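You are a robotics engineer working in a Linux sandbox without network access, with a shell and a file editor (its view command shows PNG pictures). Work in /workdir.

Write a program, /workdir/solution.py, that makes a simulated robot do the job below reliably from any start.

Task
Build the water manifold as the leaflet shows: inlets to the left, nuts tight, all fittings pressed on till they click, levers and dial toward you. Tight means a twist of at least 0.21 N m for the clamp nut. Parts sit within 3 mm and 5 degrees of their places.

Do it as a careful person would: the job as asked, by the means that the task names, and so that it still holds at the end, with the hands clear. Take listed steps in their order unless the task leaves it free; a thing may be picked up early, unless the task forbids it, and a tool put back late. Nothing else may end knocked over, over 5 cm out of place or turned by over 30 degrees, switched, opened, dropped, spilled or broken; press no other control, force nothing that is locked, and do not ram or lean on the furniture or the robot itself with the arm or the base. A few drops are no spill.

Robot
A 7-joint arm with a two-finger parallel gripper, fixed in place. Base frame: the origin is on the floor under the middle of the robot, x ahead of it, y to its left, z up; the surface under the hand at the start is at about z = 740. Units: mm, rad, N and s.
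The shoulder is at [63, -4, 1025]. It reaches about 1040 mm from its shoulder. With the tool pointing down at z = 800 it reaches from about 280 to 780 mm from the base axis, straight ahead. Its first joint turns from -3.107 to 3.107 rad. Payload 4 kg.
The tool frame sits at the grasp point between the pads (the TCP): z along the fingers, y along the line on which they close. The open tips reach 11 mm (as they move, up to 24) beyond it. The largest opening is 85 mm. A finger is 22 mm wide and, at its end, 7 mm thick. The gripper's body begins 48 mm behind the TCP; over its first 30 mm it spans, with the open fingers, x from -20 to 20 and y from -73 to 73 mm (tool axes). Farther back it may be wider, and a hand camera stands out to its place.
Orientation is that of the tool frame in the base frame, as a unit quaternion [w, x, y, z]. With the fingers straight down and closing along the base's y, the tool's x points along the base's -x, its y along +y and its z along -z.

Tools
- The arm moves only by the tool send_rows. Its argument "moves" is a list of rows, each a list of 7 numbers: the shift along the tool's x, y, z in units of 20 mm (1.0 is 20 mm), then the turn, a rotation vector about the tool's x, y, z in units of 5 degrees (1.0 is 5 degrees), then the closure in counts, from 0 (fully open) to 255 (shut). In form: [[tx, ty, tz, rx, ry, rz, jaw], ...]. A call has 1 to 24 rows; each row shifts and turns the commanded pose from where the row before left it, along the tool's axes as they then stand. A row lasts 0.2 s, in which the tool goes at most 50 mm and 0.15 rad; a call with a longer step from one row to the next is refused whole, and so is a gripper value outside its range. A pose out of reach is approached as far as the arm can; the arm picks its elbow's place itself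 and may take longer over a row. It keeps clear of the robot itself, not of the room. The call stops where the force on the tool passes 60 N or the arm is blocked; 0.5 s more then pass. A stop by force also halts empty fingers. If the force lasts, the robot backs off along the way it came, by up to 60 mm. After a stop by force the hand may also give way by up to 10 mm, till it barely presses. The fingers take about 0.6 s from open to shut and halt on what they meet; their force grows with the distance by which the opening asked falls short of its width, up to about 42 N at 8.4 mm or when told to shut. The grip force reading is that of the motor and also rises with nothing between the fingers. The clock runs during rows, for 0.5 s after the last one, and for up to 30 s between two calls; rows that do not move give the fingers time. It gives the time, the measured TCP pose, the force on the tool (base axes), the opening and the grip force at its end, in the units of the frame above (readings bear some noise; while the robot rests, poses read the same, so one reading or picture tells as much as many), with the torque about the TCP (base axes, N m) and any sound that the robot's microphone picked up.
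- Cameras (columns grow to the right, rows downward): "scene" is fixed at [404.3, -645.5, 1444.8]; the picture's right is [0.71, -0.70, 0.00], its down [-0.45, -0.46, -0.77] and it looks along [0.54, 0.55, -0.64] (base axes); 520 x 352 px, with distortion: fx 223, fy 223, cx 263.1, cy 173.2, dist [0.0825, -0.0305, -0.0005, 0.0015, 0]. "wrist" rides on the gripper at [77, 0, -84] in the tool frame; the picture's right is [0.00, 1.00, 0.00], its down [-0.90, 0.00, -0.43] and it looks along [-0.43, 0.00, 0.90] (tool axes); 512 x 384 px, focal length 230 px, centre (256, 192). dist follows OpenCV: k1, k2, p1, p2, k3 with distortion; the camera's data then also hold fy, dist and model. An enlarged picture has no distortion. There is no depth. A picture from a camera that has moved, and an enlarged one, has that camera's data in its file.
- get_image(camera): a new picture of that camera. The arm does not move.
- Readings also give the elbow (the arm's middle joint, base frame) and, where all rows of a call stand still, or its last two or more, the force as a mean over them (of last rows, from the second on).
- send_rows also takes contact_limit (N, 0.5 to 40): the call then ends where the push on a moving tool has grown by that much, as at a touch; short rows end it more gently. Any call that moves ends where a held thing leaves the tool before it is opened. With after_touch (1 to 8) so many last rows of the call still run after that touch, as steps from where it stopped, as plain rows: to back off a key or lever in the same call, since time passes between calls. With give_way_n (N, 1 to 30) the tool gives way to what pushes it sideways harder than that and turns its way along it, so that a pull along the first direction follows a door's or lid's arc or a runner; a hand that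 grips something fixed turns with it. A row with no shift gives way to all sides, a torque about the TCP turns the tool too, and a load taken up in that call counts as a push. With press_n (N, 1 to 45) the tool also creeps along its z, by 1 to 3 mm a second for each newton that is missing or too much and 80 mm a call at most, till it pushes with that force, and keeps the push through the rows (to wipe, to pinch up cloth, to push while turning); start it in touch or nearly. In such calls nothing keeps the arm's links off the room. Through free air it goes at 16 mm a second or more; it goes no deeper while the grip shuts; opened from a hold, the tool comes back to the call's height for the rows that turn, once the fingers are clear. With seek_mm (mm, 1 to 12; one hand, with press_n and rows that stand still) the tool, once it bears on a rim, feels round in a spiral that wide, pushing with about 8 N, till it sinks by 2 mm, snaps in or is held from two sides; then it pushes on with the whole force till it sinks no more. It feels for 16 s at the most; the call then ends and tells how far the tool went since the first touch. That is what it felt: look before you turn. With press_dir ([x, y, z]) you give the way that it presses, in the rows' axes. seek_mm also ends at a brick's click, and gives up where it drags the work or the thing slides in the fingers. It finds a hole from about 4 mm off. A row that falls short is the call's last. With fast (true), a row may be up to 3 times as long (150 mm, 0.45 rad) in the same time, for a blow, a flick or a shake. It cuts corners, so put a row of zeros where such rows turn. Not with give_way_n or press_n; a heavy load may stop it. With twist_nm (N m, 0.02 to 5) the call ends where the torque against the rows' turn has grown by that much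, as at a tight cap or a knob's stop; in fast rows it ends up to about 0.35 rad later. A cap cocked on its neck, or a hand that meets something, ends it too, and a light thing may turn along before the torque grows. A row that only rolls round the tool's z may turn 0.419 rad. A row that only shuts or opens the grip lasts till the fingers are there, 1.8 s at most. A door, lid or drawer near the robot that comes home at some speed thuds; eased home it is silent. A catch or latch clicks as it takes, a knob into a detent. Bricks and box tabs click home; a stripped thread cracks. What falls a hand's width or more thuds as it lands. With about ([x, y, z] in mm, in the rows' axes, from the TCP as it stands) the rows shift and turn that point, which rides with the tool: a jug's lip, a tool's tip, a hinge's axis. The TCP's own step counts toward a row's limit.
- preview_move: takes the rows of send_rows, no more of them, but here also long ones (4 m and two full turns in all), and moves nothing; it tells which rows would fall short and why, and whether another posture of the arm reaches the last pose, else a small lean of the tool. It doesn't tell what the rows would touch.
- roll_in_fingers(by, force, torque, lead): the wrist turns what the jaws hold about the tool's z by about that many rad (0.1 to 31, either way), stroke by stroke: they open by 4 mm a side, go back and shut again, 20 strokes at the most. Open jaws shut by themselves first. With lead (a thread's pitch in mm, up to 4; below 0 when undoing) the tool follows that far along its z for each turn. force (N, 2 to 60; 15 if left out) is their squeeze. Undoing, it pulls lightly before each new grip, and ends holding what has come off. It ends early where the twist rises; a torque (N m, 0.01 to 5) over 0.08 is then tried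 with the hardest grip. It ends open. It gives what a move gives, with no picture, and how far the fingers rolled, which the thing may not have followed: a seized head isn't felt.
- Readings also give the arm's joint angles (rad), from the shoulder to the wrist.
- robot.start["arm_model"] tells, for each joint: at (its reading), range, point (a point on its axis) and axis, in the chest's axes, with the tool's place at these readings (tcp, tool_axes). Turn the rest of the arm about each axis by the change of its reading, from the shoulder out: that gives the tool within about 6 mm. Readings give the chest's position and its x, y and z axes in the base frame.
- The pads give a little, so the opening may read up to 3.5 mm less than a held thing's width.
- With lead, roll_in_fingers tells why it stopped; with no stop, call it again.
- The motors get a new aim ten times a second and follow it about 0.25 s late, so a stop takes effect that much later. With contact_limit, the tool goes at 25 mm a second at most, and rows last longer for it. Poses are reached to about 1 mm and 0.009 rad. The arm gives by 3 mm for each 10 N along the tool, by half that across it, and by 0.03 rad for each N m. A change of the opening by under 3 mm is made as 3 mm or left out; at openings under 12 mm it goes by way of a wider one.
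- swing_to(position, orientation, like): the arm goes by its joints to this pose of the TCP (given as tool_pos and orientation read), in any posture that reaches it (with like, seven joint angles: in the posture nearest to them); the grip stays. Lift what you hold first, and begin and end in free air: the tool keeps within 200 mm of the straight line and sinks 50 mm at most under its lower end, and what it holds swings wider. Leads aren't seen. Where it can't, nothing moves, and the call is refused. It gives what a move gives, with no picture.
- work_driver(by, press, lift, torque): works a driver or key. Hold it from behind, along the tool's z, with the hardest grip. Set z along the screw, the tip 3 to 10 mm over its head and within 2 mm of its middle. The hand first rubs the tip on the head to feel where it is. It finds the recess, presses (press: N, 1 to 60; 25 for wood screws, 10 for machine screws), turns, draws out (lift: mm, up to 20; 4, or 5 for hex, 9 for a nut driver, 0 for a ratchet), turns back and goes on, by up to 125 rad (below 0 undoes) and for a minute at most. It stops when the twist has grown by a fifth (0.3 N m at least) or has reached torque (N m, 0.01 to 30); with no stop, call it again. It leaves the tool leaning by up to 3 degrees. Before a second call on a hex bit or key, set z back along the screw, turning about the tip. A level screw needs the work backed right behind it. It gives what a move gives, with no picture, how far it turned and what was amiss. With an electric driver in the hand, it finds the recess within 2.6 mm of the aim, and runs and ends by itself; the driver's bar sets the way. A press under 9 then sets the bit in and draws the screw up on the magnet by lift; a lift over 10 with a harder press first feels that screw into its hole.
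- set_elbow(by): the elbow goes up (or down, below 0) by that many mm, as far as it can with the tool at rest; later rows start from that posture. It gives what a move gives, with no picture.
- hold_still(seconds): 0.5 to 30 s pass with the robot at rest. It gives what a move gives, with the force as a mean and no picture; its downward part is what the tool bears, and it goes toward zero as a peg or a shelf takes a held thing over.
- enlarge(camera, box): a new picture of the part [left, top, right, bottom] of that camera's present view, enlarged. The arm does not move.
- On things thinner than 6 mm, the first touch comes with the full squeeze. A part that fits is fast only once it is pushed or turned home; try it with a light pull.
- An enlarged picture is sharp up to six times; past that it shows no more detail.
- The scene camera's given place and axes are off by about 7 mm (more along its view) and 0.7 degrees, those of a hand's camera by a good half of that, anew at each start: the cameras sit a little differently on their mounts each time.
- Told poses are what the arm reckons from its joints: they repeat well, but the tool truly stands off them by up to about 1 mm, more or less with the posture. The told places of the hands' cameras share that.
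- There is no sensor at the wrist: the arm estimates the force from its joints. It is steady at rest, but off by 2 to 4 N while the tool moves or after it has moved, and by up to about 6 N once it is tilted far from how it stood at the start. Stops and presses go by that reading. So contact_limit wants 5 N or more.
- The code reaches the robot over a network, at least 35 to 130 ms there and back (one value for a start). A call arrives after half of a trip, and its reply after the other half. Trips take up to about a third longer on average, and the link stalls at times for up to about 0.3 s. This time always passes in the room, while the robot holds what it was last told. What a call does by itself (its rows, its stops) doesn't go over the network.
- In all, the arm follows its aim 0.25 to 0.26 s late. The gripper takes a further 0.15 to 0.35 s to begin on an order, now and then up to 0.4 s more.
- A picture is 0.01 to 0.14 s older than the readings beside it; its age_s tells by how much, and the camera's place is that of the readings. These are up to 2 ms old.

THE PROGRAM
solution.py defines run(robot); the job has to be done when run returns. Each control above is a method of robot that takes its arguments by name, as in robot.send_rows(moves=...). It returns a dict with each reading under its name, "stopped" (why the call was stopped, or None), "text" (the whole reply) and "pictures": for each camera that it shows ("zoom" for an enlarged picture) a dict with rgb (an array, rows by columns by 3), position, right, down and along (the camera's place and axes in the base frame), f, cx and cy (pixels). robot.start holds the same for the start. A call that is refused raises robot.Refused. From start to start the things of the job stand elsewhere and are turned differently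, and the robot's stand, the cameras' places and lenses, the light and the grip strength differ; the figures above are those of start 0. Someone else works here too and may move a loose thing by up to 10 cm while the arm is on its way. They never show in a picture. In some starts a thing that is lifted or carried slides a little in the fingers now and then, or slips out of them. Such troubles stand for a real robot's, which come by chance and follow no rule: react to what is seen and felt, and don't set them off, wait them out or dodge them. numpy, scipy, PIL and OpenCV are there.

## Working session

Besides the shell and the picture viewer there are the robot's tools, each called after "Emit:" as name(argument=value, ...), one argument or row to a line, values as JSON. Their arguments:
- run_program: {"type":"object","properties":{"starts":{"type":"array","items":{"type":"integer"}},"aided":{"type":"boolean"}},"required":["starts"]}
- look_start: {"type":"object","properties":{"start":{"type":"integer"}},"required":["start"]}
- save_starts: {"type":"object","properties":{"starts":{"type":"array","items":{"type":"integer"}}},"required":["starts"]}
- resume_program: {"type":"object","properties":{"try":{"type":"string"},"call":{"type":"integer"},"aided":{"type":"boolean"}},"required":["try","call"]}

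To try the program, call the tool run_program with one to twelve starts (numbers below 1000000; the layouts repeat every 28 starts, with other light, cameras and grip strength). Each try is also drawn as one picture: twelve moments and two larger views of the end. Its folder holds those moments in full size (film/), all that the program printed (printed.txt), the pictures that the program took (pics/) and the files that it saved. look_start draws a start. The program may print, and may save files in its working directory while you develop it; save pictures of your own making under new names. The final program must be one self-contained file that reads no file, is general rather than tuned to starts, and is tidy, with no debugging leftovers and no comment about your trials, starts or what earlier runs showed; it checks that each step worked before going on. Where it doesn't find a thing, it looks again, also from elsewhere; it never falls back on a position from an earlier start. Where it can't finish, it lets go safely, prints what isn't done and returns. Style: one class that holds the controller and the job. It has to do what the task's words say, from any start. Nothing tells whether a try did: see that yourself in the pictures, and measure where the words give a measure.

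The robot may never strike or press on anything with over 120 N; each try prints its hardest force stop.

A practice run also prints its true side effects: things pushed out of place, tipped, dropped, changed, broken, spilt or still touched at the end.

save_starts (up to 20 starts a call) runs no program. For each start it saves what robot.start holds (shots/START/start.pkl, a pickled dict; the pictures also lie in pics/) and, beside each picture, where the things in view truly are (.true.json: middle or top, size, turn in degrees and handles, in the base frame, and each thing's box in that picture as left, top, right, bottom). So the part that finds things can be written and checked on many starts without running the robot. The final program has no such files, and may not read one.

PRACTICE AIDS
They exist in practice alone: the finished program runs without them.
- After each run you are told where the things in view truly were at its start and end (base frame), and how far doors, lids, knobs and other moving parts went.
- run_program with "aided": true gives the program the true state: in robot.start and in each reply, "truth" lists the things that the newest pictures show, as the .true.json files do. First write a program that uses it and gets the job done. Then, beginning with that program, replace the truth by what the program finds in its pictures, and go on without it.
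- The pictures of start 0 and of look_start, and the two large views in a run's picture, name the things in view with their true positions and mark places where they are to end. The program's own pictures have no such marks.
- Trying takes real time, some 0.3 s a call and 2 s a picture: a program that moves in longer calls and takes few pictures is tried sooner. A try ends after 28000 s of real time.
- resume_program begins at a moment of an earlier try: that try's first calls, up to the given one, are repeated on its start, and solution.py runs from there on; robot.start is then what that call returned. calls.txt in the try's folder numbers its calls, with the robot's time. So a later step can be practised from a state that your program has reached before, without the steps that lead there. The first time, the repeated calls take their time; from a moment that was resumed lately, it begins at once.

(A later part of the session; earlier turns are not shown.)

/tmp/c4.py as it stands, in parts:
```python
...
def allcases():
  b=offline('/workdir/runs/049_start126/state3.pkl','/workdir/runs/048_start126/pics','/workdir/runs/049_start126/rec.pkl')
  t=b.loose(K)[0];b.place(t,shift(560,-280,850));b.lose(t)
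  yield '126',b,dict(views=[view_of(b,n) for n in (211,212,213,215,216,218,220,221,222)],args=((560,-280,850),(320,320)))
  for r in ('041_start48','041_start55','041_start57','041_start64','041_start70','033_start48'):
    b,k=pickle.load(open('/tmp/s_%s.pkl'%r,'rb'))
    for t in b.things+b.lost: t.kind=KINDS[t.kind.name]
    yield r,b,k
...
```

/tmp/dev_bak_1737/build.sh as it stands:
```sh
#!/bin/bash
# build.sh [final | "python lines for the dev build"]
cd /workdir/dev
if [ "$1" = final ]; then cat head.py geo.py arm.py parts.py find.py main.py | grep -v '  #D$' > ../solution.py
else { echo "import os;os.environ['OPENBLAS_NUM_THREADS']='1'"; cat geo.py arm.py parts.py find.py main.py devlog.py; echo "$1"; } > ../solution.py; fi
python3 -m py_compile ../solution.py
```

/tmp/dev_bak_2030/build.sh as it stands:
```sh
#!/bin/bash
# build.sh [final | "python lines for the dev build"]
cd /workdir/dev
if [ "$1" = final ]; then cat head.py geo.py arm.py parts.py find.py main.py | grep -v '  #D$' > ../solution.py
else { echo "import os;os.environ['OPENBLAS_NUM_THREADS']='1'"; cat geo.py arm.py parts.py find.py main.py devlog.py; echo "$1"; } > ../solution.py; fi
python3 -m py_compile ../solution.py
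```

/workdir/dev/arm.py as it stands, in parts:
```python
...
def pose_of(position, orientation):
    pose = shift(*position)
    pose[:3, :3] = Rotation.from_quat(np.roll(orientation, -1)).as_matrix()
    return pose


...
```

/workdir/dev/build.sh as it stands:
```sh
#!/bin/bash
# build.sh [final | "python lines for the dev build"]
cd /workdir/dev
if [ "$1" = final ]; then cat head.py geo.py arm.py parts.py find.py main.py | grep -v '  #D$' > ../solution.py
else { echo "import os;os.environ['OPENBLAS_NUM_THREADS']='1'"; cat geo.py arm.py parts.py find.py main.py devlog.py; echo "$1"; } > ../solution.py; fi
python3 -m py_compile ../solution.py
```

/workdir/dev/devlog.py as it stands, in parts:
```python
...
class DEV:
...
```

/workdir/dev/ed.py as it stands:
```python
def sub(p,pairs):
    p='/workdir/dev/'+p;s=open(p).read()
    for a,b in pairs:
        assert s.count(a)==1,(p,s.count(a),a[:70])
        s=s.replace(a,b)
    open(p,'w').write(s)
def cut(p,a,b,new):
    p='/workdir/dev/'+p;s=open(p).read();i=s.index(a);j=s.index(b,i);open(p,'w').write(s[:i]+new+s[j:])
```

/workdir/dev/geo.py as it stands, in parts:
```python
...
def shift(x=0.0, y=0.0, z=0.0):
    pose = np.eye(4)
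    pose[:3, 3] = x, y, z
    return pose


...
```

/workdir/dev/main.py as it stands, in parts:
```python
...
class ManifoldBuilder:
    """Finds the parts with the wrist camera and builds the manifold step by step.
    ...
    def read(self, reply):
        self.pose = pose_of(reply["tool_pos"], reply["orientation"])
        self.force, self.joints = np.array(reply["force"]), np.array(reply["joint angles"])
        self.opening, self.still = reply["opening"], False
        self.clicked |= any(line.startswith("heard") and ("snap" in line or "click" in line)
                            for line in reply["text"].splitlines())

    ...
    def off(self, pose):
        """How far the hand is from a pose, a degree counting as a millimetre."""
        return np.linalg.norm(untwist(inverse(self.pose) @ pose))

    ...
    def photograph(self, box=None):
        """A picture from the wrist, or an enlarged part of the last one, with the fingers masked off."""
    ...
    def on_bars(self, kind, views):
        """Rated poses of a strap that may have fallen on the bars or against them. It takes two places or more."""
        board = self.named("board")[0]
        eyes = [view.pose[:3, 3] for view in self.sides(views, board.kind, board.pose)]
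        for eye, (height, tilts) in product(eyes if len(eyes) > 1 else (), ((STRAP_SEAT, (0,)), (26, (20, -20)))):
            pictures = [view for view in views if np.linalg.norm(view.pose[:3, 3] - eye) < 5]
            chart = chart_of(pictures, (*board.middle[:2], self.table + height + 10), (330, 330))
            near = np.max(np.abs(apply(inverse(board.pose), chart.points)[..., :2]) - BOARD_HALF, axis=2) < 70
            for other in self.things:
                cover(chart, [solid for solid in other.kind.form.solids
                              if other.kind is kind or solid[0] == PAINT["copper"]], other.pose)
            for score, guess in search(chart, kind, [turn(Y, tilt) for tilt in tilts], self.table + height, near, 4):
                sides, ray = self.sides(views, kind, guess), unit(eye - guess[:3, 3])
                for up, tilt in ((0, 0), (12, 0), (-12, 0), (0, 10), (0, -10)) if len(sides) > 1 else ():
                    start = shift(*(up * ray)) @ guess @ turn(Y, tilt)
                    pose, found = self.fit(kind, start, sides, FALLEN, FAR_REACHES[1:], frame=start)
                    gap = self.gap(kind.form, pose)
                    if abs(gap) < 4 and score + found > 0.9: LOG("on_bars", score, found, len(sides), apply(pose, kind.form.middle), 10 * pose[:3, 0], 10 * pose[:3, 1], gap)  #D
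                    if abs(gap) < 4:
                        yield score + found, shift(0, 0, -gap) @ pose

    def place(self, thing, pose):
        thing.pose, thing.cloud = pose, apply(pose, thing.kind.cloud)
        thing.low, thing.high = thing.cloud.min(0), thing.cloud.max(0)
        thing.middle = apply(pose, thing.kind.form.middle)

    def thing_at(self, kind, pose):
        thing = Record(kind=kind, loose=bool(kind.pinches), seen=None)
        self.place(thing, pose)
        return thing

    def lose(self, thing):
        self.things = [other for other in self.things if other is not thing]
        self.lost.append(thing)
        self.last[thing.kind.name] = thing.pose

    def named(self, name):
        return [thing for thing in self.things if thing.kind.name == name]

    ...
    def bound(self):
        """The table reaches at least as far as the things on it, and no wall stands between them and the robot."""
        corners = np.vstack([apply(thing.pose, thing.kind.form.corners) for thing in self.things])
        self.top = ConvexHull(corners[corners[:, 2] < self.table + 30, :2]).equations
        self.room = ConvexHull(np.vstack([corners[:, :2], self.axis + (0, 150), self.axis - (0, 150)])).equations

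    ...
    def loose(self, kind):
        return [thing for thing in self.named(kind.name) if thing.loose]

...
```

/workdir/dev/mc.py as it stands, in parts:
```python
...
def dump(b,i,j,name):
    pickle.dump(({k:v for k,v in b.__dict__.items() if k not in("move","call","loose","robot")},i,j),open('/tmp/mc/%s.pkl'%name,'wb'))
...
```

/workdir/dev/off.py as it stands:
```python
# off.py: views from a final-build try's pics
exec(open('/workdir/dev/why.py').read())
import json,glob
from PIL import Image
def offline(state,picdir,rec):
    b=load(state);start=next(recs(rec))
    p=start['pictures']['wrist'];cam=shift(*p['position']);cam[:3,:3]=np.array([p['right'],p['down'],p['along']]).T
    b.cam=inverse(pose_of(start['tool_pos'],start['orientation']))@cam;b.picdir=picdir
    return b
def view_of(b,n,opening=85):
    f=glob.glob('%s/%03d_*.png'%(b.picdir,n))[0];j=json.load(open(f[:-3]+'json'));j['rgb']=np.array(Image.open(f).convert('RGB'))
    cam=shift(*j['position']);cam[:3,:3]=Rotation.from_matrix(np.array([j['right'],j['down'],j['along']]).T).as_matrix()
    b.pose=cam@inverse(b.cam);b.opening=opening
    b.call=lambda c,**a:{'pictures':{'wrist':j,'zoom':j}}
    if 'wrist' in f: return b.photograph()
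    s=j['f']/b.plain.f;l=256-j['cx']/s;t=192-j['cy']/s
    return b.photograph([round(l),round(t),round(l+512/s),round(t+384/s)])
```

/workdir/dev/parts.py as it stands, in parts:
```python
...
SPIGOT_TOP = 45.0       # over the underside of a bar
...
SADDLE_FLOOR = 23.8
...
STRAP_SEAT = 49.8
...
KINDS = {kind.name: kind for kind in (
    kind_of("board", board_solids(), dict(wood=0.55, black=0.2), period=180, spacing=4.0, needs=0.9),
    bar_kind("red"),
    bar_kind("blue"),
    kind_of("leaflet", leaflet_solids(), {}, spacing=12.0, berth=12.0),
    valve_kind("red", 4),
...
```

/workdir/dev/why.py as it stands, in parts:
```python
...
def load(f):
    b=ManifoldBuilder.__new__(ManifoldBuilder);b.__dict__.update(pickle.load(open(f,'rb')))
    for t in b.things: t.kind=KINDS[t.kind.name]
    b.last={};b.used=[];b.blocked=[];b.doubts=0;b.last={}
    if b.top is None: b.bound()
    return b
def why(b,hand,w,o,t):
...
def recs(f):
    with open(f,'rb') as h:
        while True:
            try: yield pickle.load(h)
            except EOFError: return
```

```bash
cd /workdir; for r in 123 125 128 130; do echo "=== $r"; sed -n '/== step 2/,$p' runs/050_start$r/log.txt | awk '/on_bars/{k=$8 $9 $10; gsub(/\.[0-9]/,"",k); if(s[k]++)next}1' | grep -v "wiggle\| aim \|InterruptedError()\| grasp " | cut -c1-160; done
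```

```text
=== 123
#104 168s p26 == step 2 strap cpu 25.39
#104 168s p26 plan strap [637.8 416.9 744.6] mount yaw 69 lean 0 w 37 q [0.5 -0.3 1.0 -1.4]
#110 177s p28 plan strap [640.1 416.5 744.6] mount yaw 69 lean 0 w 37 q [-0.2 0.2 1.6 0.6]
#117 186s p28 pick strap 22.10 [0.1 -0.4 -0.4 -0.1 0.1 0.1]
#122 195s p28 FORCED strap -19.07 [134.3 181.7 83.6]
#132 204s p34 on_bars 0.40 0.52 2 [626.1 131.6 798.2] [-0.0 9.9 -1.7] [-10.0 -0.0 -0.0] -3.68
#132 204s p34 find strap ((1.19 0) (0.92 9) (0.87 1) (0.86 17))
#132 204s p34 plan strap [664.8 235.3 744.6] mount yaw -35 lean 0 w 37 q [-0.1 0.1 0.8 -0.3]
#137 216s p36 plan strap [665.8 235.6 744.6] mount yaw -35 lean 0 w 37 q [0.1 -0.1 1.3 -0.9]
#142 224s p36 pick strap 22.10 [-0.7 -0.3 0.0 0.2 -0.1 0.1]
#153 238s p38 enter strap (0 0) 24.77 25.20 [-0.2 0.1] [0.9 -1.1 4.5]
#160 244s p40 inspect strap [0.6 -0.1 -0.1 -0.0 0.1 0.5] 1.00
#160 244s p40 == step 3 strap cpu 33.75
#160 244s p40 plan strap [692.7 -306.4 744.6] mount yaw -89 lean 0 w 37 q [-0.0 0.0 1.2 -0.4]
#165 251s p42 plan strap [693.9 -307.1 744.6] mount yaw -89 lean 0 w 37 q [0.3 -0.3 1.5 -1.0]
#169 257s p42 pick strap 22.10 [0.1 -0.7 -0.6 0.2 -0.3 -0.1]
#174 267s p42 FORCED strap -37.45 [132.6 -168.5 83.9]
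#184 275s p48 find strap ((1.60 0) (0.99 0) (0.97 0) (0.90 0))
#184 275s p48 plan strap [651.6 -172.3 744.6] mount yaw 0 lean 0 w 37 q [-0.0 0.1 0.8 -0.2]
#188 291s p50 plan strap [651.6 -172.9 744.6] mount yaw 0 lean 0 w 37 q [-0.0 0.0 1.2 0.3]
#194 300s p50 pick strap 22.10 [0.4 0.2 -1.0 -0.1 -0.1 -0.1]
#207 316s p52 enter strap (0 0) 25.29 25.20 [-0.3 -0.1] [-1.2 -0.1 4.1]
#214 321s p54 inspect strap [-1.0 -0.4 -0.3 -0.0 -0.1 0.4] 0.99
#214 321s p54 == step 4 nut cpu 46.77
#214 321s p54 TROUBLE RuntimeError('dev stop') ((build 2028) (step 2110))
#216 325s p54 end
=== 125
#91 150s p26 == step 2 strap cpu 24.75
#91 150s p26 plan strap [570.5 -324.2 744.7] mount yaw 257 lean 0 w 37 q [-0.2 0.1 0.8 1.5]
#97 160s p28 plan strap [570.6 -323.8 744.7] mount yaw 257 lean 0 w 37 q [0.6 -0.5 1.2 -0.9]
#101 166s p28 pick strap 21.90 [0.2 0.2 -0.2 -0.4 -0.0 -0.2]
#106 177s p28 FORCED strap 30.13 [37.3 173.2 104.7]
#116 185s p34 on_bars 0.52 0.45 2 [528.3 235.0 778.5] [-9.6 0.2 2.7] [-0.3 -10.0 -0.2] -3.61
#116 185s p34 on_bars 0.52 0.60 2 [526.1 237.7 753.3] [-9.3 0.0 3.7] [-0.1 -10.0 -0.2] -2.98
#116 185s p34 find strap ((1.42 0) (1.11 21) (0.99 4) (0.97 15))
#116 185s p34 plan strap [467.0 242.7 744.7] mount yaw -4 lean 0 w 37 q [-0.1 0.2 0.9 -0.5]
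#119 195s p36 plan strap [467.1 242.6 744.7] mount yaw -4 lean 0 w 37 q [0.0 -0.0 0.9 -0.6]
#127 206s p36 pick strap 21.90 [0.1 0.3 -0.2 0.4 -0.2 -0.3]
#138 221s p38 enter strap (0 0) 25.11 25.20 [-0.1 0.6] [1.0 0.6 2.7]
#143 224s p40 inspect strap [-0.1 -0.5 0.1 -0.0 0.1 -0.0] 0.97
#143 224s p40 == step 3 strap cpu 32.94
#143 224s p40 plan strap [756.7 281.7 744.7] (to [620.0 140.0 739.7] up) yaw 6 lean 35 w 29 q [-0.0 0.0 0.9 -0.4]
#147 229s p42 plan strap [757.0 281.8 744.7] (to [620.0 140.0 739.7] up) yaw 6 lean 35 w 29 q [0.2 0.4 0.2 -0.8]
#155 240s p42 pick strap 21.90 [0.5 -0.2 -0.3 -0.0 0.4 0.3]
#167 261s p44 down [0.0 0.1 -0.2] [0.2 0.1 -0.0] [1.8 -0.3 3.9]
#171 266s p44 plan strap [620.0 140.0 744.7] mount yaw 89 lean 0 w 37 q [-0.3 -0.4 1.1 2.0]
#175 270s p46 plan strap [619.7 140.3 744.7] mount yaw 89 lean 0 w 37 q [0.0 -0.0 1.1 1.4]
#182 280s p46 pick strap 21.90 [-0.8 -0.2 0.4 -0.0 -0.3 0.0]
#187 290s p46 FORCED strap 6.31 [46.5 -45.5 104.8]
#197 299s p52 on_bars 0.60 0.93 2 [450.6 -43.0 798.3] [10.0 0.4 0.2] [-0.4 10.0 -0.1] 0.75
#197 299s p52 on_bars 0.60 0.93 2 [450.5 -42.9 798.6] [10.0 0.4 0.2] [-0.4 10.0 -0.1] 0.72
#197 299s p52 on_bars 0.60 0.92 2 [450.6 -43.0 797.9] [10.0 0.4 0.2] [-0.4 10.0 -0.1] 0.80
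#197 299s p52 find strap ((1.57 1) (1.56 1) (1.56 1) (1.56 1))
#197 299s p52 plan strap [450.6 -43.0 797.6] mount yaw 2 lean 0 w 37 q [0.2 0.3 1.0 -0.5]
#200 309s p54 plan strap [450.7 -42.7 797.6] mount yaw 2 lean 0 w 37 q [0.5 -0.2 0.9 0.4]
#208 321s p54 pick strap 22.80 [0.2 0.2 -0.2 -0.0 0.1 0.2]
#219 335s p56 enter strap (0 0) 24.64 25.20 [-0.4 0.3] [-0.8 1.6 1.8]
#224 339s p58 inspect strap [-0.5 -0.0 -0.1 0.0 -0.1 0.0] 0.95
#224 339s p58 == step 4 nut cpu 43.62
#224 339s p58 TROUBLE RuntimeError('dev stop') ((build 2028) (step 2110))
#226 343s p58 end
=== 128
#126 191s p44 == step 2 strap cpu 26.94
#126 191s p44 plan strap [605.1 -378.1 744.2] mount yaw 34 lean 0 w 37 q [-0.0 0.0 0.8 1.6]
#131 198s p46 plan strap [602.3 -381.4 744.2] mount yaw 33 lean 0 w 37 q [0.2 -0.2 1.4 1.3]
#138 208s p46 pick strap 0.00 [-0.6 0.2 0.0 -0.1 0.1 -0.3]
#140 211s p46 plan strap [602.3 -381.4 744.2] mount yaw 213 lean 0 w 37 q [0.2 -0.2 1.3 1.3]
#147 223s p48 LOST strap [602.3 -381.4 744.2] 0.00 True
#147 223s p48 find strap ((1.33 0) (0.84 0) (0.78 16) (0.56 0))
#157 235s p54 find strap ((1.14 0) (0.77 0) (0.73 0) (0.68 0))
#157 235s p54 plan strap [643.7 372.6 744.2] mount yaw -57 lean 0 w 37 q [-0.1 0.0 0.8 -0.1]
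#161 243s p56 plan strap [645.7 370.8 744.2] mount yaw -57 lean 0 w 37 q [-0.2 0.1 1.5 -1.6]
#169 254s p56 pick strap 22.00 [-0.1 -0.5 -0.5 0.0 -0.2 0.4]
#174 264s p56 FORCED strap 39.17 [30.4 87.7 104.0]
#184 273s p62 on_bars 0.59 0.60 2 [433.5 88.5 797.9] [10.0 0.4 0.3] [-0.4 10.0 0.0] -1.16
#184 273s p62 on_bars 0.59 0.60 2 [433.3 88.5 799.0] [10.0 0.4 0.5] [-0.4 10.0 0.1] -1.23
#184 273s p62 on_bars 0.59 0.63 2 [433.8 88.4 796.3] [10.0 0.4 0.1] [-0.4 10.0 -0.0] -1.05
#184 273s p62 on_bars 0.59 0.60 2 [433.3 88.5 798.5] [10.0 0.4 0.6] [-0.4 10.0 0.1] -1.23
#184 273s p62 on_bars 0.42 0.53 2 [392.5 2.3 782.1] [-0.1 10.0 -0.0] [-10.0 -0.1 -0.2] 2.83
#184 273s p62 on_bars 0.42 0.50 2 [393.1 -0.4 773.9] [-0.1 10.0 -0.1] [-10.0 -0.1 -0.1] 2.23
#184 273s p62 on_bars 0.62 0.60 2 [433.8 88.4 795.4] [10.0 0.4 0.2] [-0.4 10.0 -0.0] -1.03
#184 273s p62 on_bars 0.49 0.48 2 [393.2 1.7 773.4] [-0.2 9.8 2.1] [-10.0 -0.2 -0.1] 1.36
#184 273s p62 on_bars 0.61 0.62 2 [434.0 88.5 795.4] [10.0 0.4 -0.2] [-0.4 10.0 -0.1] -1.05
#184 273s p62 on_bars 0.44 0.52 2 [524.4 -79.5 776.8] [-0.0 9.5 -3.2] [-10.0 0.0 0.1] -0.25
#184 273s p62 find strap ((1.25 0) (1.24 0) (1.24 1) (1.24 4))
#184 273s p62 plan strap [434.1 88.5 796.5] mount yaw 2 lean 0 w 37 q [-0.5 -0.2 1.0 0.0]
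#187 283s p64 plan strap [431.3 87.7 796.5] mount yaw 1 lean 0 w 37 q [-0.7 0.4 1.0 -0.5]
#192 292s p64 pick strap 22.80 [-0.2 -0.5 -0.2 -0.2 0.3 -0.0]
#205 308s p66 enter strap (0 0) 25.22 25.20 [-0.6 0.3] [1.7 0.8 2.0]
#210 312s p68 inspect strap [0.2 0.1 0.6 -0.0 -0.2 -0.1] 0.98
#210 312s p68 == step 3 strap cpu 38.55
#210 312s p68 plan strap [677.9 -417.8 744.2] (to [620.0 -100.0 739.2] up) yaw 34 lean 25 w 37 q [-0.6 0.3 1.0 -0.7]
#217 323s p70 plan strap [677.5 -419.7 744.2] (to [620.0 -100.0 739.2] up) yaw 34 lean 25 w 37 q [-0.4 -0.0 1.4 1.4]
#221 329s p70 pick strap 22.00 [-0.2 0.2 0.2 0.2 0.1 0.3]
#232 347s p72 down [-0.1 -0.2 -0.2] [-1.0 0.0 0.2] [-0.2 0.3 2.5]
#235 351s p72 plan strap [620.0 -100.0 744.2] mount yaw -59 lean 0 w 37 q [0.5 0.1 0.6 -1.2]
#239 355s p74 plan strap [620.4 -101.4 744.2] mount yaw -59 lean 0 w 37 q [0.2 -0.2 1.1 -0.7]
#245 363s p74 pick strap 22.00 [-0.2 -0.6 0.0 -0.1 0.1 -0.0]
#250 373s p74 FORCED strap 16.73 [31.5 -108.8 104.7]
#260 382s p80 on_bars 0.35 0.58 2 [394.2 16.1 778.1] [-0.0 10.0 -0.6] [-10.0 -0.0 -0.1] 1.46
#260 382s p80 on_bars 0.35 0.57 2 [394.3 -8.1 780.1] [-0.1 10.0 -0.6] [-10.0 -0.1 -0.1] 1.23
#260 382s p80 on_bars 0.30 0.64 2 [416.1 -16.9 781.6] [-0.1 10.0 -0.2] [-10.0 -0.1 -0.2] -1.88
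#260 382s p80 on_bars 0.30 0.60 2 [416.1 -17.3 782.0] [-0.1 10.0 0.2] [-10.0 -0.1 -0.2] -1.93
#260 382s p80 find strap ((0.94 1) (0.93 3) (0.92 3) (0.90 1))
#264 393s p83 find strap ((0.94 1) (0.93 3) (0.92 3) (0.90 1))
#289 431s p98 find strap ((0.89 0) (0.79 0) (0.77 1) (0.74 4))
#317 464s p116 find strap ((0.94 0) (0.88 0) (0.86 0) (0.85 2))
#317 464s p116 hunch strap [-105.7 -683.2 744.2] 0.94 False
#317 464s p116 hunch strap [394.2 16.1 776.6] 0.93 True
#321 482s p118 find strap ((0.42 0) (0.38 7))
#321 482s p118 hunch strap [16.2 -643.9 744.2] 0.89 False
#321 482s p118 hunch strap [-45.6 -561.8 744.2] 0.88 False
#321 482s p118 hunch strap [-47.7 -527.6 744.2] 0.86 False
#321 482s p118 hunch strap [441.2 64.0 793.1] 0.85 True
#324 484s p120 find strap ((0.78 4) (0.77 0) (0.76 4) (0.72 0))
#324 484s p120 hunch strap [454.0 -119.4 804.9] 0.85 True
#327 488s p122 find strap ((0.78 2) (0.76 7) (0.60 0) (0.55 0))
#327 488s p122 hunch strap [522.6 -11.0 793.1] 0.83 True
#330 491s p124 find strap ((1.00 90) (0.74 0) (0.63 0) (0.59 0))
#330 491s p124 TROUBLE RuntimeError('no strap is to be found') ((do_step 2006) (persist 1997) (advance 1961) (seek 1360))
#330 491s p124 == step 4 nut cpu 79.07
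#330 491s p124 TROUBLE RuntimeError('dev stop') ((build 2028) (step 2110))
#331 495s p124 end
=== 130
#91 153s p26 == step 2 strap cpu 24.64
#91 153s p26 plan strap [707.9 12.4 744.9] mount yaw -41 lean 0 w 37 q [0.3 -0.1 0.9 -1.4]
#96 159s p28 plan strap [708.7 13.0 744.9] mount yaw -41 lean 0 w 37 q [0.2 -0.2 1.3 -0.6]
#103 169s p28 pick strap 22.10 [-0.4 0.1 0.5 0.1 0.2 0.1]
#108 179s p28 FORCED strap -56.57 [115.9 53.7 105.5]
#118 188s p34 on_bars 0.39 0.72 3 [400.4 281.4 755.8] [-7.0 7.1 0.0] [-7.1 -7.0 -0.0] 0.71
#118 188s p34 on_bars 0.45 0.50 3 [489.2 329.1 778.6] [-7.0 6.1 -3.8] [-6.6 -7.5 0.2] -2.38
#118 188s p34 on_bars 0.45 0.61 3 [492.5 323.5 769.5] [-7.1 6.9 -1.1] [-7.0 -7.2 0.1] -1.90
#118 188s p34 find strap ((1.12 0) (1.12 0) (1.06 6) (1.06 6))
#118 188s p34 plan strap [312.7 771.7 744.9] (to [260.0 580.0 739.9] up) yaw 99 lean 25 w 37 q [-0.2 0.2 0.9 -0.4]
#122 208s p36 plan strap [313.2 772.6 744.9] (to [260.0 580.0 739.9] up) yaw 99 lean 25 w 37 q [-0.5 0.2 0.9 0.5]
#125 214s p36 BLOCKED [2.7 2.0 -6.8 -0.5 0.4 0.1]
#126 216s p36 plan strap [313.2 772.6 744.9] (to [260.0 580.0 739.9] up) yaw -80 lean 25 w 37 q [-0.5 0.2 0.9 0.5]
#132 229s p38 LOST strap [313.2 772.6 744.9] 0.14 True
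#132 229s p38 find strap ((1.34 0) (0.81 0) (0.69 0) (0.55 0))
#143 242s p44 find strap ((1.16 0) (0.69 0) (0.66 0) (0.65 0))
#143 242s p44 plan strap [333.3 834.1 744.9] (to [260.0 580.0 739.9] up) yaw 100 lean 35 w 37 q [-0.5 0.3 0.9 -0.5]
#148 251s p46 plan strap [333.8 834.7 744.9] (to [260.0 580.0 739.9] up) yaw 100 lean 35 w 37 q [-0.7 0.3 0.8 0.6]
#153 258s p46 pick strap 22.10 [0.6 0.1 0.7 -0.2 0.1 0.3]
#162 273s p48 down [0.2 -0.1 0.3] [-0.2 0.2 -0.3] [0.6 1.1 0.2]
#165 277s p48 plan strap [260.0 580.0 744.9] mount yaw 0 lean 0 w 37 q [0.1 0.6 1.0 -2.0]
#169 281s p50 plan strap [258.6 580.7 744.9] mount yaw 0 lean 0 w 37 q [-0.2 0.2 1.2 -1.3]
#177 291s p50 pick strap 22.10 [-0.6 -0.4 0.1 -0.3 -0.0 -0.1]
#189 308s p52 enter strap (0 0) 25.44 25.20 [-0.3 0.1] [0.3 -0.7 2.5]
#194 312s p54 inspect strap [0.1 0.4 0.2 -0.0 -0.1 -0.0] 1.00
#194 312s p54 == step 3 strap cpu 46.87
#203 350s p60 on_bars 0.41 0.52 3 [394.2 231.6 783.9] [-7.0 7.1 -0.2] [-7.1 -7.0 0.1] 2.21
#203 350s p60 on_bars 0.41 0.51 3 [394.8 231.4 782.4] [-7.0 7.2 -0.4] [-7.2 -7.0 0.0] 1.72
#203 350s p60 on_bars 0.41 0.49 3 [393.4 229.4 795.4] [-7.2 6.6 2.4] [-6.8 -7.3 -0.1] 2.31
#203 350s p60 on_bars 0.37 0.58 3 [304.2 318.1 797.8] [-6.8 7.2 -1.4] [-7.3 -6.9 -0.2] 3.15
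#203 350s p60 on_bars 0.37 0.56 3 [309.0 320.2 772.9] [-6.9 7.2 -0.8] [-7.2 -7.0 0.2] 2.71
#203 350s p60 on_bars 0.37 0.55 3 [303.4 317.8 801.2] [-6.6 7.2 -2.0] [-7.3 -6.8 -0.2] 3.23
#203 350s p60 on_bars 0.48 0.45 3 [400.7 230.8 764.8] [-6.7 7.2 -1.7] [-7.4 -6.8 0.1] -2.09
#203 350s p60 on_bars 0.48 0.47 3 [400.9 231.2 762.3] [-6.7 7.2 -1.4] [-7.3 -6.8 0.2] -2.50
#203 350s p60 on_bars 0.48 0.46 3 [400.3 231.0 765.5] [-6.6 7.2 -2.0] [-7.4 -6.7 0.2] -3.41
#203 350s p60 on_bars 0.48 0.47 3 [400.9 230.8 763.6] [-6.8 7.3 -1.2] [-7.3 -6.8 0.1] -2.47
#203 350s p60 on_bars 0.40 0.54 3 [310.4 319.4 769.2] [-6.8 7.1 -1.6] [-7.3 -6.9 0.3] 1.50
#203 350s p60 on_bars 0.40 0.52 3 [309.5 318.6 776.9] [-6.6 7.2 -2.3] [-7.4 -6.7 0.2] 1.47
#203 350s p60 on_bars 0.40 0.54 3 [312.0 317.4 772.2] [-6.9 7.2 -0.9] [-7.2 -6.9 0.3] 2.45
#203 350s p60 on_bars 0.37 0.56 3 [308.9 320.3 772.9] [-6.9 7.2 -0.8] [-7.2 -7.0 0.2] 2.72
#203 350s p60 on_bars 0.40 0.52 3 [309.5 318.5 777.0] [-6.6 7.2 -2.3] [-7.4 -6.7 0.2] 1.47
#203 350s p60 on_bars 0.40 0.52 3 [311.3 320.3 765.0] [-6.6 7.2 -2.0] [-7.4 -6.7 0.2] -3.48
#203 350s p60 on_bars 0.28 0.99 3 [436.9 234.6 782.7] [-7.1 7.1 0.0] [-7.1 -7.1 0.0] -0.94
#203 350s p60 on_bars 0.33 0.82 3 [435.4 227.6 773.7] [-7.0 7.1 -0.3] [-7.1 -7.0 -0.1] -2.63
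#203 350s p60 find strap ((1.35 3) (1.26 0) (1.16 1) (0.95 8))
#207 367s p63 on_bars 0.41 0.50 3 [397.9 232.5 768.0] [-7.1 7.1 0.1] [-7.1 -7.1 0.3] -0.18
#207 367s p63 on_bars 0.41 0.51 3 [398.1 232.4 767.9] [-7.1 7.1 0.1] [-7.1 -7.1 0.3] -0.16
#207 367s p63 on_bars 0.28 0.98 3 [438.6 233.3 778.7] [-7.1 7.0 -0.5] [-7.1 -7.1 0.1] -1.13
#207 367s p63 on_bars 0.28 0.86 3 [438.1 234.0 781.8] [-7.1 7.0 -0.6] [-7.0 -7.1 0.2] -1.68
#207 367s p63 on_bars 0.24 0.99 3 [412.6 259.0 775.1] [-7.1 7.1 0.1] [-7.1 -7.1 0.2] -1.03
#207 367s p63 on_bars 0.33 0.90 3 [433.8 229.2 773.0] [-7.0 7.1 0.2] [-7.1 -7.0 -0.0] -2.68
#207 367s p63 find strap ((1.35 3) (1.26 2) (1.23 0) (1.23 1))
#231 405s p78 on_bars 0.38 0.53 3 [490.3 325.5 783.5] [-7.2 6.9 0.3] [-6.9 -7.2 0.0] -0.37
#231 405s p78 on_bars 0.38 0.56 3 [491.3 324.7 786.4] [-7.1 6.9 1.2] [-7.0 -7.2 0.0] -0.43
#231 405s p78 find strap ((0.94 6) (0.92 0) (0.90 1) (0.89 2))
#259 440s p96 on_bars 0.28 0.70 3 [438.3 233.6 782.3] [-7.1 7.1 0.1] [-7.1 -7.1 0.1] -1.11
#259 440s p96 on_bars 0.24 0.68 3 [412.9 259.0 783.9] [-7.1 7.1 0.1] [-7.1 -7.1 0.2] -1.36
#259 440s p96 find strap ((0.98 0) (0.92 1) (0.91 0) (0.75 10))
#259 440s p96 hunch strap [400.9 231.2 764.7] 0.95 True
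#263 459s p98 find strap ((0.49 0) (0.45 5))
#263 459s p98 hunch strap [304.2 318.1 794.7] 0.95 True
#266 462s p100 find strap ()
#266 462s p100 hunch strap [491.3 324.7 786.8] 0.94 True
#269 465s p102 find strap ((0.83 89) (0.79 90) (0.55 0) (0.54 0))
#269 465s p102 hunch strap [395.7 -706.9 744.9] 0.92 False
#269 465s p102 hunch strap [323.3 -762.7 744.9] 0.91 False
#269 465s p102 hunch strap [356.9 271.0 776.7] 0.87 True
#272 468s p104 find strap ((0.41 0))
#272 468s p104 TROUBLE RuntimeError('no strap is to be found') ((do_step 2006) (persist 1997) (advance 1961) (seek 1360))
#272 468s p104 == step 4 nut cpu 142.08
#272 468s p104 TROUBLE RuntimeError('dev stop') ((build 2028) (step 2110))
#273 472s p104 end
```

```bash
cd /workdir; cat > /tmp/c6.py <<'EOF'
exec(open('/workdir/dev/off.py').read())
def from_rec(run,state,first,last):
    b=load(run+'/'+state);out=[];plain=None
    R=list(recs(run+'/rec.pkl'))[1:]
    for n,(c,a,r) in enumerate(R,1):
        if n>last: break
        if 'tool_pos' in r: b.pose=pose_of(r['tool_pos'],r['orientation']);b.opening=r['opening']
        if n>=first and c in('get_image','enlarge'):
            for p in r['pictures'].values(): p['rgb']=cv2.imdecode(p['rgb'],1)
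            b.call=lambda c,**a:r
            out.append(b.photograph(a.get('box')))
    del b.call
    return b,out
if __name__=='__main__':
  ims=[]
  for r,st,f,l,at in (('050_start128','state3.pkl',251,264,(490,-108,850)),('050_start130','state3.pkl',195,207,(480,400,850)),('050_start125','state3.pkl',188,197,(500,-45,850))):
    b,vs=from_rec('/workdir/runs/'+r,st,f,l);print(r,len(vs),[(t.loose,t.middle) for t in b.named('strap')])
    for t in b.loose(KINDS['strap']): b.lose(t)
    b.plain=None
    pickle.dump((b,dict(views=vs,args=(at,(320,320)))),open('/tmp/s_%s.pkl'%r,'wb'))
    if r!='050_start125': ims+=[cv2.resize(v.rgb,(400,300)) for v in (vs+vs)[:9] ][:8]
  cv2.imwrite('/tmp/a.png',np.vstack([np.hstack(ims[i:i+4]) for i in range(0,len(ims),4)])[...,::-1])
EOF
timeout 100 python3 /tmp/c6.py
```

```text
050_start128 9 [(True, array([ 677.88421857, -417.82433314,  744.18860665])), (False, array([458.79737009, 148.83798681, 793.98834457]))]
050_start130 9 [(True, array([400.43414475, 281.39217293, 755.04038917])), (False, array([290.4069695 , 433.3236569 , 794.68871666]))]
050_start125 6 [(True, array([756.73560947, 281.73887185, 744.68868584])), (False, array([459.47097276, 151.25497187, 794.48845672]))]
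```

View /tmp/a.png

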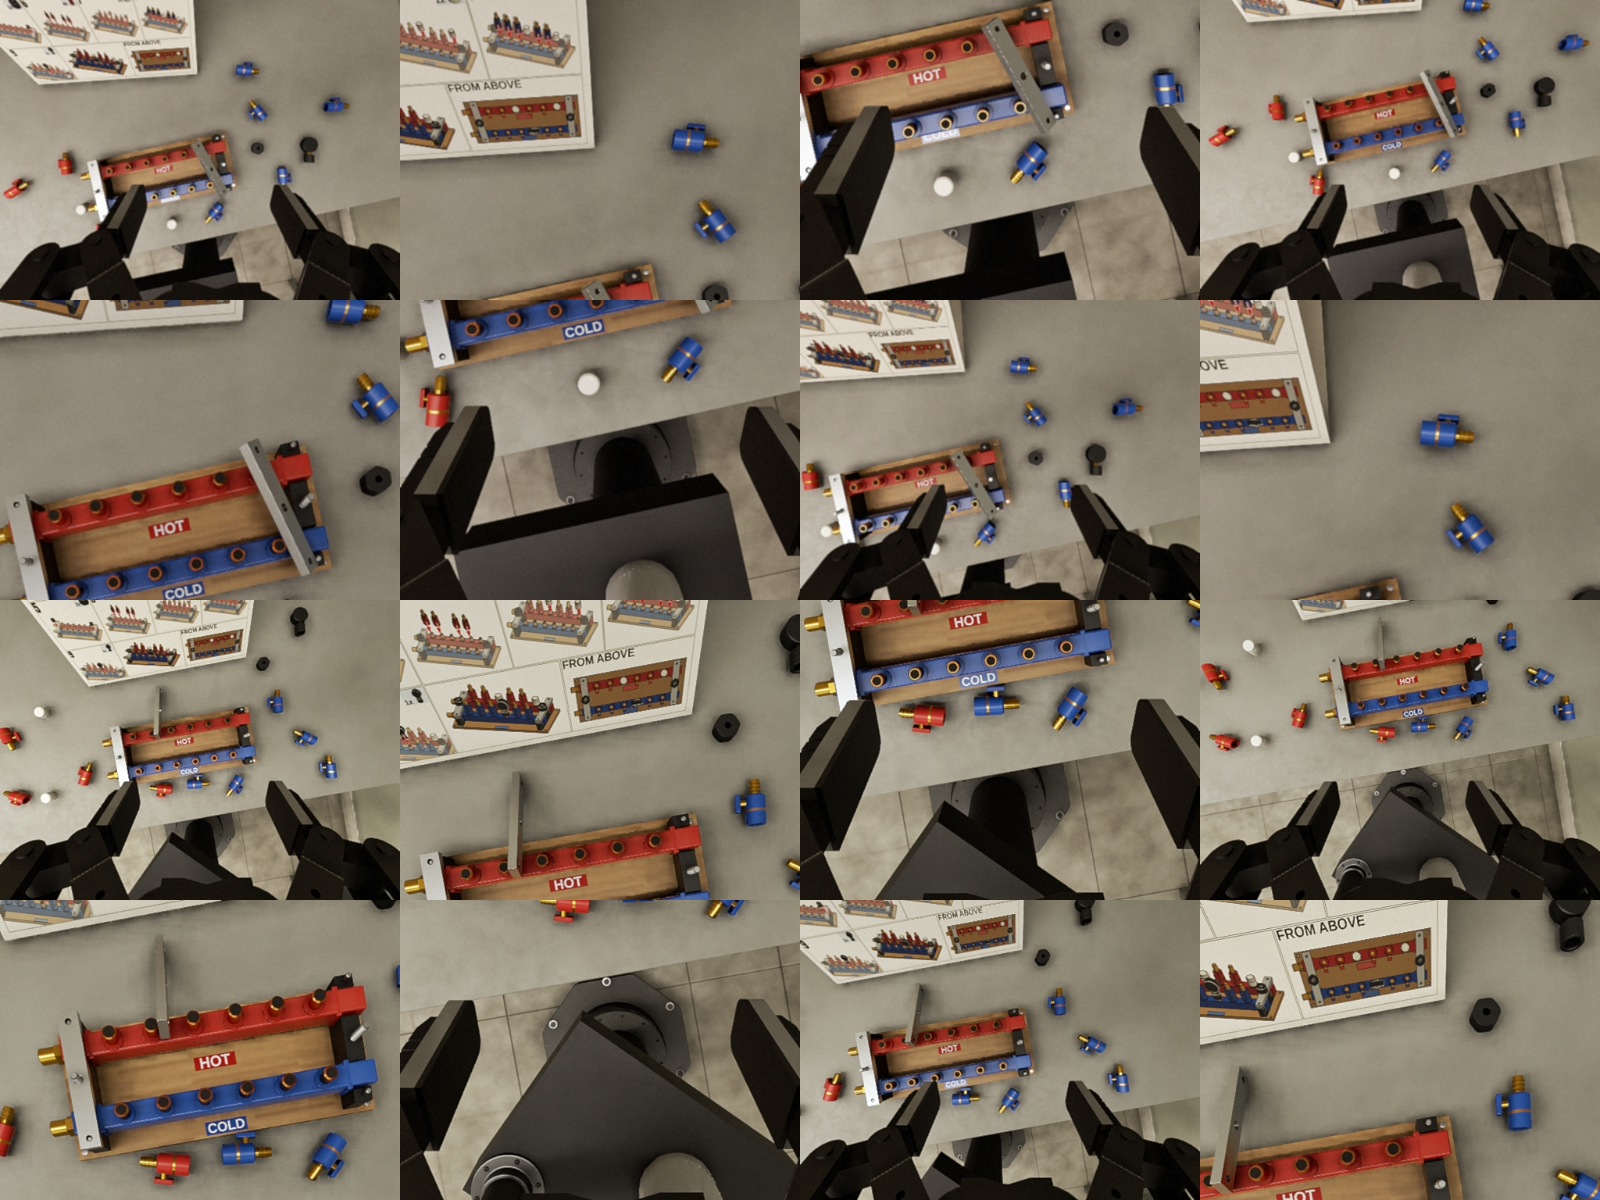

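```bash
cd /workdir/dev; cat > /tmp/e.py <<'EOF'
exec(open('/workdir/dev/ed.py').read())
sub('main.py',[('''        for eye, (height, tilts) in product(eyes if len(eyes) > 1 else (), ((STRAP_SEAT, (0,)), (26, (20, -20)))):
''','''        levels = ((STRAP_SEAT, (0,)), (SADDLE_FLOOR + SPIGOT_TOP, (0,)), (STRAP_SEAT / 2, (20, -20)))
        for eye, (height, tilts) in product(eyes if len(eyes) > 1 else (), levels):
'''),('yield score + found, shift(0, 0, -gap) @ pose','yield score + found - 0.08, shift(0, 0, -gap) @ pose')])
EOF
python3 /tmp/e.py; ./build.sh; cd ..; sed -i "s/'041_start70','033_start48')/'041_start70','050_start128','050_start130','050_start125')/" /tmp/c4.py; timeout 300 python3 /tmp/c4.py | grep -v on_bars; grep -h -m1 "find strap" runs/050_*/log.txt runs/049_*/log.txt runs/047_*/log.txt | cut -c1-80
python3 - <<'EOF'
exec(open('/workdir/dev/why.py').read())
b=load('/workdir/runs/049_start126/state3.pkl')
st=dict(table=b.table,mount=b.mount.tolist(),tints=np.array(b.tints).tolist(),things=[(t.kind.name,t.pose.tolist(),t.loose) for t in b.things])
open('/tmp/inject.py','w').write('''
ST=%r
def _stock(s):
    s.table=ST['table'];s.mount=np.array(ST['mount']);s.tints=list(np.array(ST['tints']))
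    for n,p,l in ST['things']:
        t=s.thing_at(KINDS[n],np.array(p));t.loose=l;s.things.append(t)
    s.bound();t=s.loose(KINDS['strap'])[0];s.place(t,shift(560,-280,850));s.lose(t);s.jaw=255.;return True
ManifoldBuilder.take_stock=_stock
DEV.stop_at=5
'''%st)
EOF
dev/build.sh "$(cat /tmp/inject.py | sed 's/np.float64(\([^)]*\))/\1/g')"
```

```text
126
    find strap ((1.12 23) (1.12 22) (1.11 22) (1.11 22))
   time 16.78671669960022
   FOUND [561.8 -284.1 774.1] [9.2 0.5 -3.9] [3.9 0.2 9.2]
    plan strap [561.8 -284.1 774.1] (to [640.0 -120.0 739.7] up) yaw 2 lean 14 w 37 q [-0.1 0.0 0.9 0.1]
041_start48
    find strap ((1.40 0) (1.40 0) (1.40 1) (1.38 0))
   time 12.786285638809204
   FOUND [419.6 303.1 796.1] [7.2 6.9 0.0] [-0.1 0.0 10.0]
   NO PLAN {'ik': 10, 'gap:board': 7, 'gap:red bar': 2, 'gap:blue bar': 1} {'ik': 122, 'gap:board': 33, 'ikhover': 16, 'gap:red bar': 6, 'gap:blue bar': 3}
1
    plan strap [419.6 303.1 796.1] mount yaw 43 lean 0 w 37 q [0.6 -0.2 0.7 0.3]
041_start55
    find strap ((0.87 13) (0.84 3) (0.84 0) (0.83 1))
   time 13.88320779800415
041_start57
    find strap ((1.44 2) (1.43 2) (1.42 2) (1.37 2))
   time 17.632568836212158
   FOUND [502.5 189.2 791.9] [9.9 1.6 -0.4] [0.4 0.1 10.0]
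    plan strap [502.5 189.2 791.9] mount yaw 9 lean 0 w 29 q [0.1 -0.1 0.8 0.2]
041_start64
    find strap ((1.39 2) (1.38 2) (1.38 2) (1.37 1))
   time 15.506651878356934
   FOUND [465.8 82.2 795.9] [10.0 -0.2 -0.3] [0.3 0.2 10.0]
   NO PLAN {'gap:board': 16, 'gap:red bar': 4} {'gap:board': 60, 'ik': 100, 'gap:red bar': 20}
1
    plan strap [465.8 82.2 795.9] mount yaw -1 lean 0 w 37 q [0.2 -0.1 0.7 0.3]
041_start70
    find strap ((1.14 22) (1.14 21) (1.12 21) (1.12 22))
   time 16.655520915985107
   FOUND [473.1 5.9 769.8] [8.3 4.1 -3.8] [3.3 1.8 9.2]
    plan strap [473.1 5.9 769.8] (to [560.0 100.0 739.2] up) yaw 26 lean 14 w 37 q [-0.0 -0.2 0.8 0.4]
050_start128
    find strap ((0.86 1) (0.85 3) (0.85 0) (0.84 3))
   time 15.437963724136353
050_start130
    find strap ((1.35 3) (1.18 2) (1.15 1) (1.15 0))
   time 19.021769762039185
050_start125
    find strap ((1.49 1) (1.49 0) (1.49 1) (1.48 1))
   time 9.520738124847412
   FOUND [450.6 -43.0 797.6] [10.0 0.4 0.1] [-0.1 0.1 10.0]
    plan strap [450.6 -43.0 797.6] mount yaw 2 lean 0 w 37 q [-0.0 0.0 0.9 -0.4]
#43 66s p20 find strap ((1.50 0) (1.22 0) (1.00 0) (0.89 0))
#45 69s p20 find strap ((1.66 0) (1.34 0) (0.98 0) (0.85 0))
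#45 70s p20 find strap ((1.42 0) (1.14 0) (0.86 0) (0.84 0))
#42 67s p20 find strap ((1.48 0) (1.47 0) (0.88 0) (0.84 0))
#47 72s p20 find strap ((1.36 0) (1.33 0) (0.90 0) (0.90 0))
#44 66s p20 find strap ((1.48 0) (1.24 0) (1.24 0) (1.02 0))
#45 69s p20 find strap ((1.66 0) (1.44 0) (1.05 0) (0.85 0))
#45 68s p20 find strap ((1.48 0) (1.43 0) (0.83 0) (0.83 0))
#42 63s p20 find strap ((1.39 0) (1.21 0) (0.88 0) (0.83 0))
#46 69s p20 find strap ((1.47 0) (1.14 0) (1.07 0) (0.90 0))
#42 65s p20 find strap ((1.35 0) (1.19 0) (0.81 0) (0.76 0))
#45 67s p20 find strap ((1.68 0) (1.09 0) (0.98 0) (0.90 0))
#45 62s p20 find strap ((1.41 0) (1.08 0) (0.89 0) (0.86 0))
#42 66s p20 find strap ((1.44 0) (1.43 0) (0.92 0) (0.91 0))
#45 70s p20 find strap ((1.59 0) (1.58 0) (1.10 0) (1.08 0))
#43 67s p20 find strap ((1.34 0) (1.12 0) (0.90 0) (0.80 0))
#42 65s p20 find strap ((1.46 0) (1.24 0) (1.02 0) (0.91 0))
```

Emit:
resume_program(
  try="048_start126",
  call=176,
)

```text
start 126: the program crashed; ended at 259 s after 2 calls; force stops 0; side effects: none; picture: runs/051_start126/film.png
truly, at the start (base frame, mm): red manifold bar middle [637.0, -182.0, 762.0], turned -90.0 degrees; blue manifold bar middle [568.0, -197.0, 762.0], turned -90.0 degrees; clamp strap middle [523.0, 83.0, 745.0], turned -84.0 degrees; clamp strap middle [638.0, -636.0, 745.0], turned 16.0 degrees; red push-fit valve middle [740.0, 53.0, 751.0], turned 81.0 degrees; red push-fit valve middle [333.0, -16.0, 751.0], turned 129.0 degrees; white stop cap middle [673.0, 265.0, 753.0], turned 170.0 degrees; red push-fit valve middle [381.0, 91.0, 751.0], turned -156.0 degrees; red push-fit valve middle [685.0, 155.0, 751.0], turned 145.0 degrees; white stop cap middle [333.0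, -101.0, 753.0], turned 139.0 degrees; blue push-fit valve middle [323.0, -411.0, 751.0], turned -134.0 degrees; blue push-fit valve middle [500.0, -637.0, 751.0], turned 1.0 degrees; blue push-fit valve middle [520.0, -479.0, 751.0], turned -171.0 degrees; pressure gauge middle [433.0, -431.0, 751.0], turned 84.0 degrees; blue push-fit valve middle [522.0, -407.0, 751.0], turned -97.0 degrees; blue push-fit valve middle [403.0, -661.0, 751.0], turned -96.0 degrees
truly, at the end (base frame, mm): red manifold bar middle [501.0, -186.0, 786.0], turned -90.0 degrees; blue manifold bar middle [420.0, -188.0, 786.0], turned -90.0 degrees; clamp strap middle [461.0, -51.0, 795.0], turned 0.0 degrees; clamp strap middle [640.0, -121.0, 745.0], turned 60.0 degrees; red push-fit valve middle [740.0, 53.0, 751.0], turned 81.0 degrees; red push-fit valve middle [333.0, -16.0, 751.0], turned 129.0 degrees; white stop cap middle [673.0, 265.0, 753.0], turned 170.0 degrees; red push-fit valve middle [381.0, 91.0, 751.0], turned -156.0 degrees; red push-fit valve middle [685.0, 155.0, 751.0], turned 145.0 degrees; white stop cap middle [333.0, -101.0, 753.0], turned 139.0 degrees; blue push-fit valve middle [323.0, -411.0, 751.0], turned -134.0 degrees; blue push-fit valve middle [500.0, -637.0, 751.0], turned 1.0 degrees; blue push-fit valve middle [520.0, -479.0, 751.0], turned -171.0 degrees; pressure gauge middle [433.0, -431.0, 751.0], turned 84.0 degrees; blue push-fit valve middle [522.0, -407.0, 751.0], turned -97.0 degrees; blue push-fit valve middle [403.0, -661.0, 751.0], turned -96.0 degrees
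Traceback (most recent call last):
  File "solution.py", line 2044, in run
    ManifoldBuilder(robot).build()
    ~~~~~~~~~~~~~~~~~~~~~~~~~~~~^^
  File "solution.py", line 2031, in build
    self.do_step(step)
    ~~~~~~~~~~~~^^^^^^
  File "solution.py", line 2007, in do_step
    if not self.persist(partial(self.advance, step), 24):
           ~~~~~~~~~~~~^^^^^^^^^^^^^^^^^^^^^^^^^^^^^^^^^
  File "solution.py", line 1998, in persist
    if action():
       ~~~~~~^^
  File "solution.py", line 1962, in advance
    self.seek(step.kind)
    ~~~~~~~~~^^^^^^^^^^^
  File "solution.py", line 1348, in seek
    self.travel(turn(Z, np.clip(heading(where), -60, 75)) @ hand_at(spot, 0, 25))
    ~~~~~~~~~~~^^^^^^^^^^^^^^^^^^^^^^^^^^^^^^^^^^^^^^^^^^^^^^^^^^^^^^^^^^^^^^^^^^
  File "solution.py", line 933, in travel
    self.rise(np.clip(heading(self.pose[:3, 3]), -15, 45))
    ~~~~~~~~~^^^^^^^^^^^^^^^^^^^^^^^^^^^^^^^^^^^^^^^^^^^^^
  File "solution.py", line 966, in rise
    swings = int(np.abs(goal - self.joints)[:6].max()) + 1
                        ~~~~~^~~~~~~~~~~~~
TypeError: unsupported operand type(s) for -: 'NoneType' and 'float'
```

```bash
cd /workdir; python3 - <<'EOF'
exec(open('/workdir/dev/why.py').read())
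b=load('/workdir/runs/049_start126/state3.pkl')
s=open('/tmp/inject.py').read()
s=s.replace("s.jaw=255.;return True","s.arm=Record(**{k:np.array(v) for k,v in %r.items()});return True"%{k:np.array(v).tolist() for k,v in vars(b.arm).items()})
open('/tmp/inject.py','w').write(s)
EOF
dev/build.sh "$(cat /tmp/inject.py | sed 's/np.float64(\([^)]*\))/\1/g')"
```

```text
(no output)
```

Emit:
resume_program(
  try="048_start126",
  call=180,
)

```text
start 126: the program ran to its end; ended at 548 s after 187 calls; force stops 0; side effects: none; picture: runs/052_start126/film.png
truly, at the start (base frame, mm): red manifold bar middle [637.0, -182.0, 762.0], turned -90.0 degrees; blue manifold bar middle [568.0, -197.0, 762.0], turned -90.0 degrees; clamp strap middle [523.0, 83.0, 745.0], turned -84.0 degrees; clamp strap middle [638.0, -636.0, 745.0], turned 16.0 degrees; red push-fit valve middle [740.0, 53.0, 751.0], turned 81.0 degrees; red push-fit valve middle [333.0, -16.0, 751.0], turned 129.0 degrees; white stop cap middle [673.0, 265.0, 753.0], turned 170.0 degrees; red push-fit valve middle [381.0, 91.0, 751.0], turned -156.0 degrees; red push-fit valve middle [685.0, 155.0, 751.0], turned 145.0 degrees; white stop cap middle [333.0, -101.0, 753.0], turned 139.0 degrees; blue push-fit valve middle [323.0, -411.0, 751.0], turned -134.0 degrees; blue push-fit valve middle [500.0, -637.0, 751.0], turned 1.0 degrees; blue push-fit valve middle [520.0, -479.0, 751.0], turned -171.0 degrees; pressure gauge middle [433.0, -431.0, 751.0], turned 84.0 degrees; blue push-fit valve middle [522.0, -407.0, 751.0], turned -97.0 degrees; blue push-fit valve middle [403.0, -661.0, 751.0], turned -96.0 degrees
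truly, at the end (base frame, mm): red manifold bar middle [501.0, -186.0, 786.0], turned -90.0 degrees; blue manifold bar middle [420.0, -188.0, 786.0], turned -90.0 degrees; clamp strap middle [461.0, -51.0, 795.0], turned 0.0 degrees; clamp strap middle [477.0, -337.0, 801.0], turned -7.0 degrees; red push-fit valve middle [740.0, 53.0, 751.0], turned 81.0 degrees; red push-fit valve middle [333.0, -16.0, 751.0], turned 129.0 degrees; white stop cap middle [673.0, 265.0, 753.0], turned 170.0 degrees; red push-fit valve middle [381.0, 91.0, 751.0], turned -156.0 degrees; red push-fit valve middle [685.0, 155.0, 751.0], turned 145.0 degrees; white stop cap middle [333.0, -101.0, 753.0], turned 139.0 degrees; blue push-fit valve middle [323.0, -411.0, 751.0], turned -134.0 degrees; blue push-fit valve middle [500.0, -637.0, 751.0], turned 1.0 degrees; blue push-fit valve middle [520.0, -479.0, 751.0], turned -171.0 degrees; pressure gauge middle [433.0, -431.0, 751.0], turned 84.0 degrees; blue push-fit valve middle [522.0, -407.0, 751.0], turned -97.0 degrees; blue push-fit valve middle [403.0, -661.0, 751.0], turned -96.0 degrees
Not finished: no strap can be taken from where it lies. Still to be put in: strap, nut, nut, red valve, red valve, red valve, red valve, cap, cap, blue valve, blue valve, blue valve, blue valve, blue valve, gauge
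troubles 3 calls 187 t 547 cpu 95 wall 276
```

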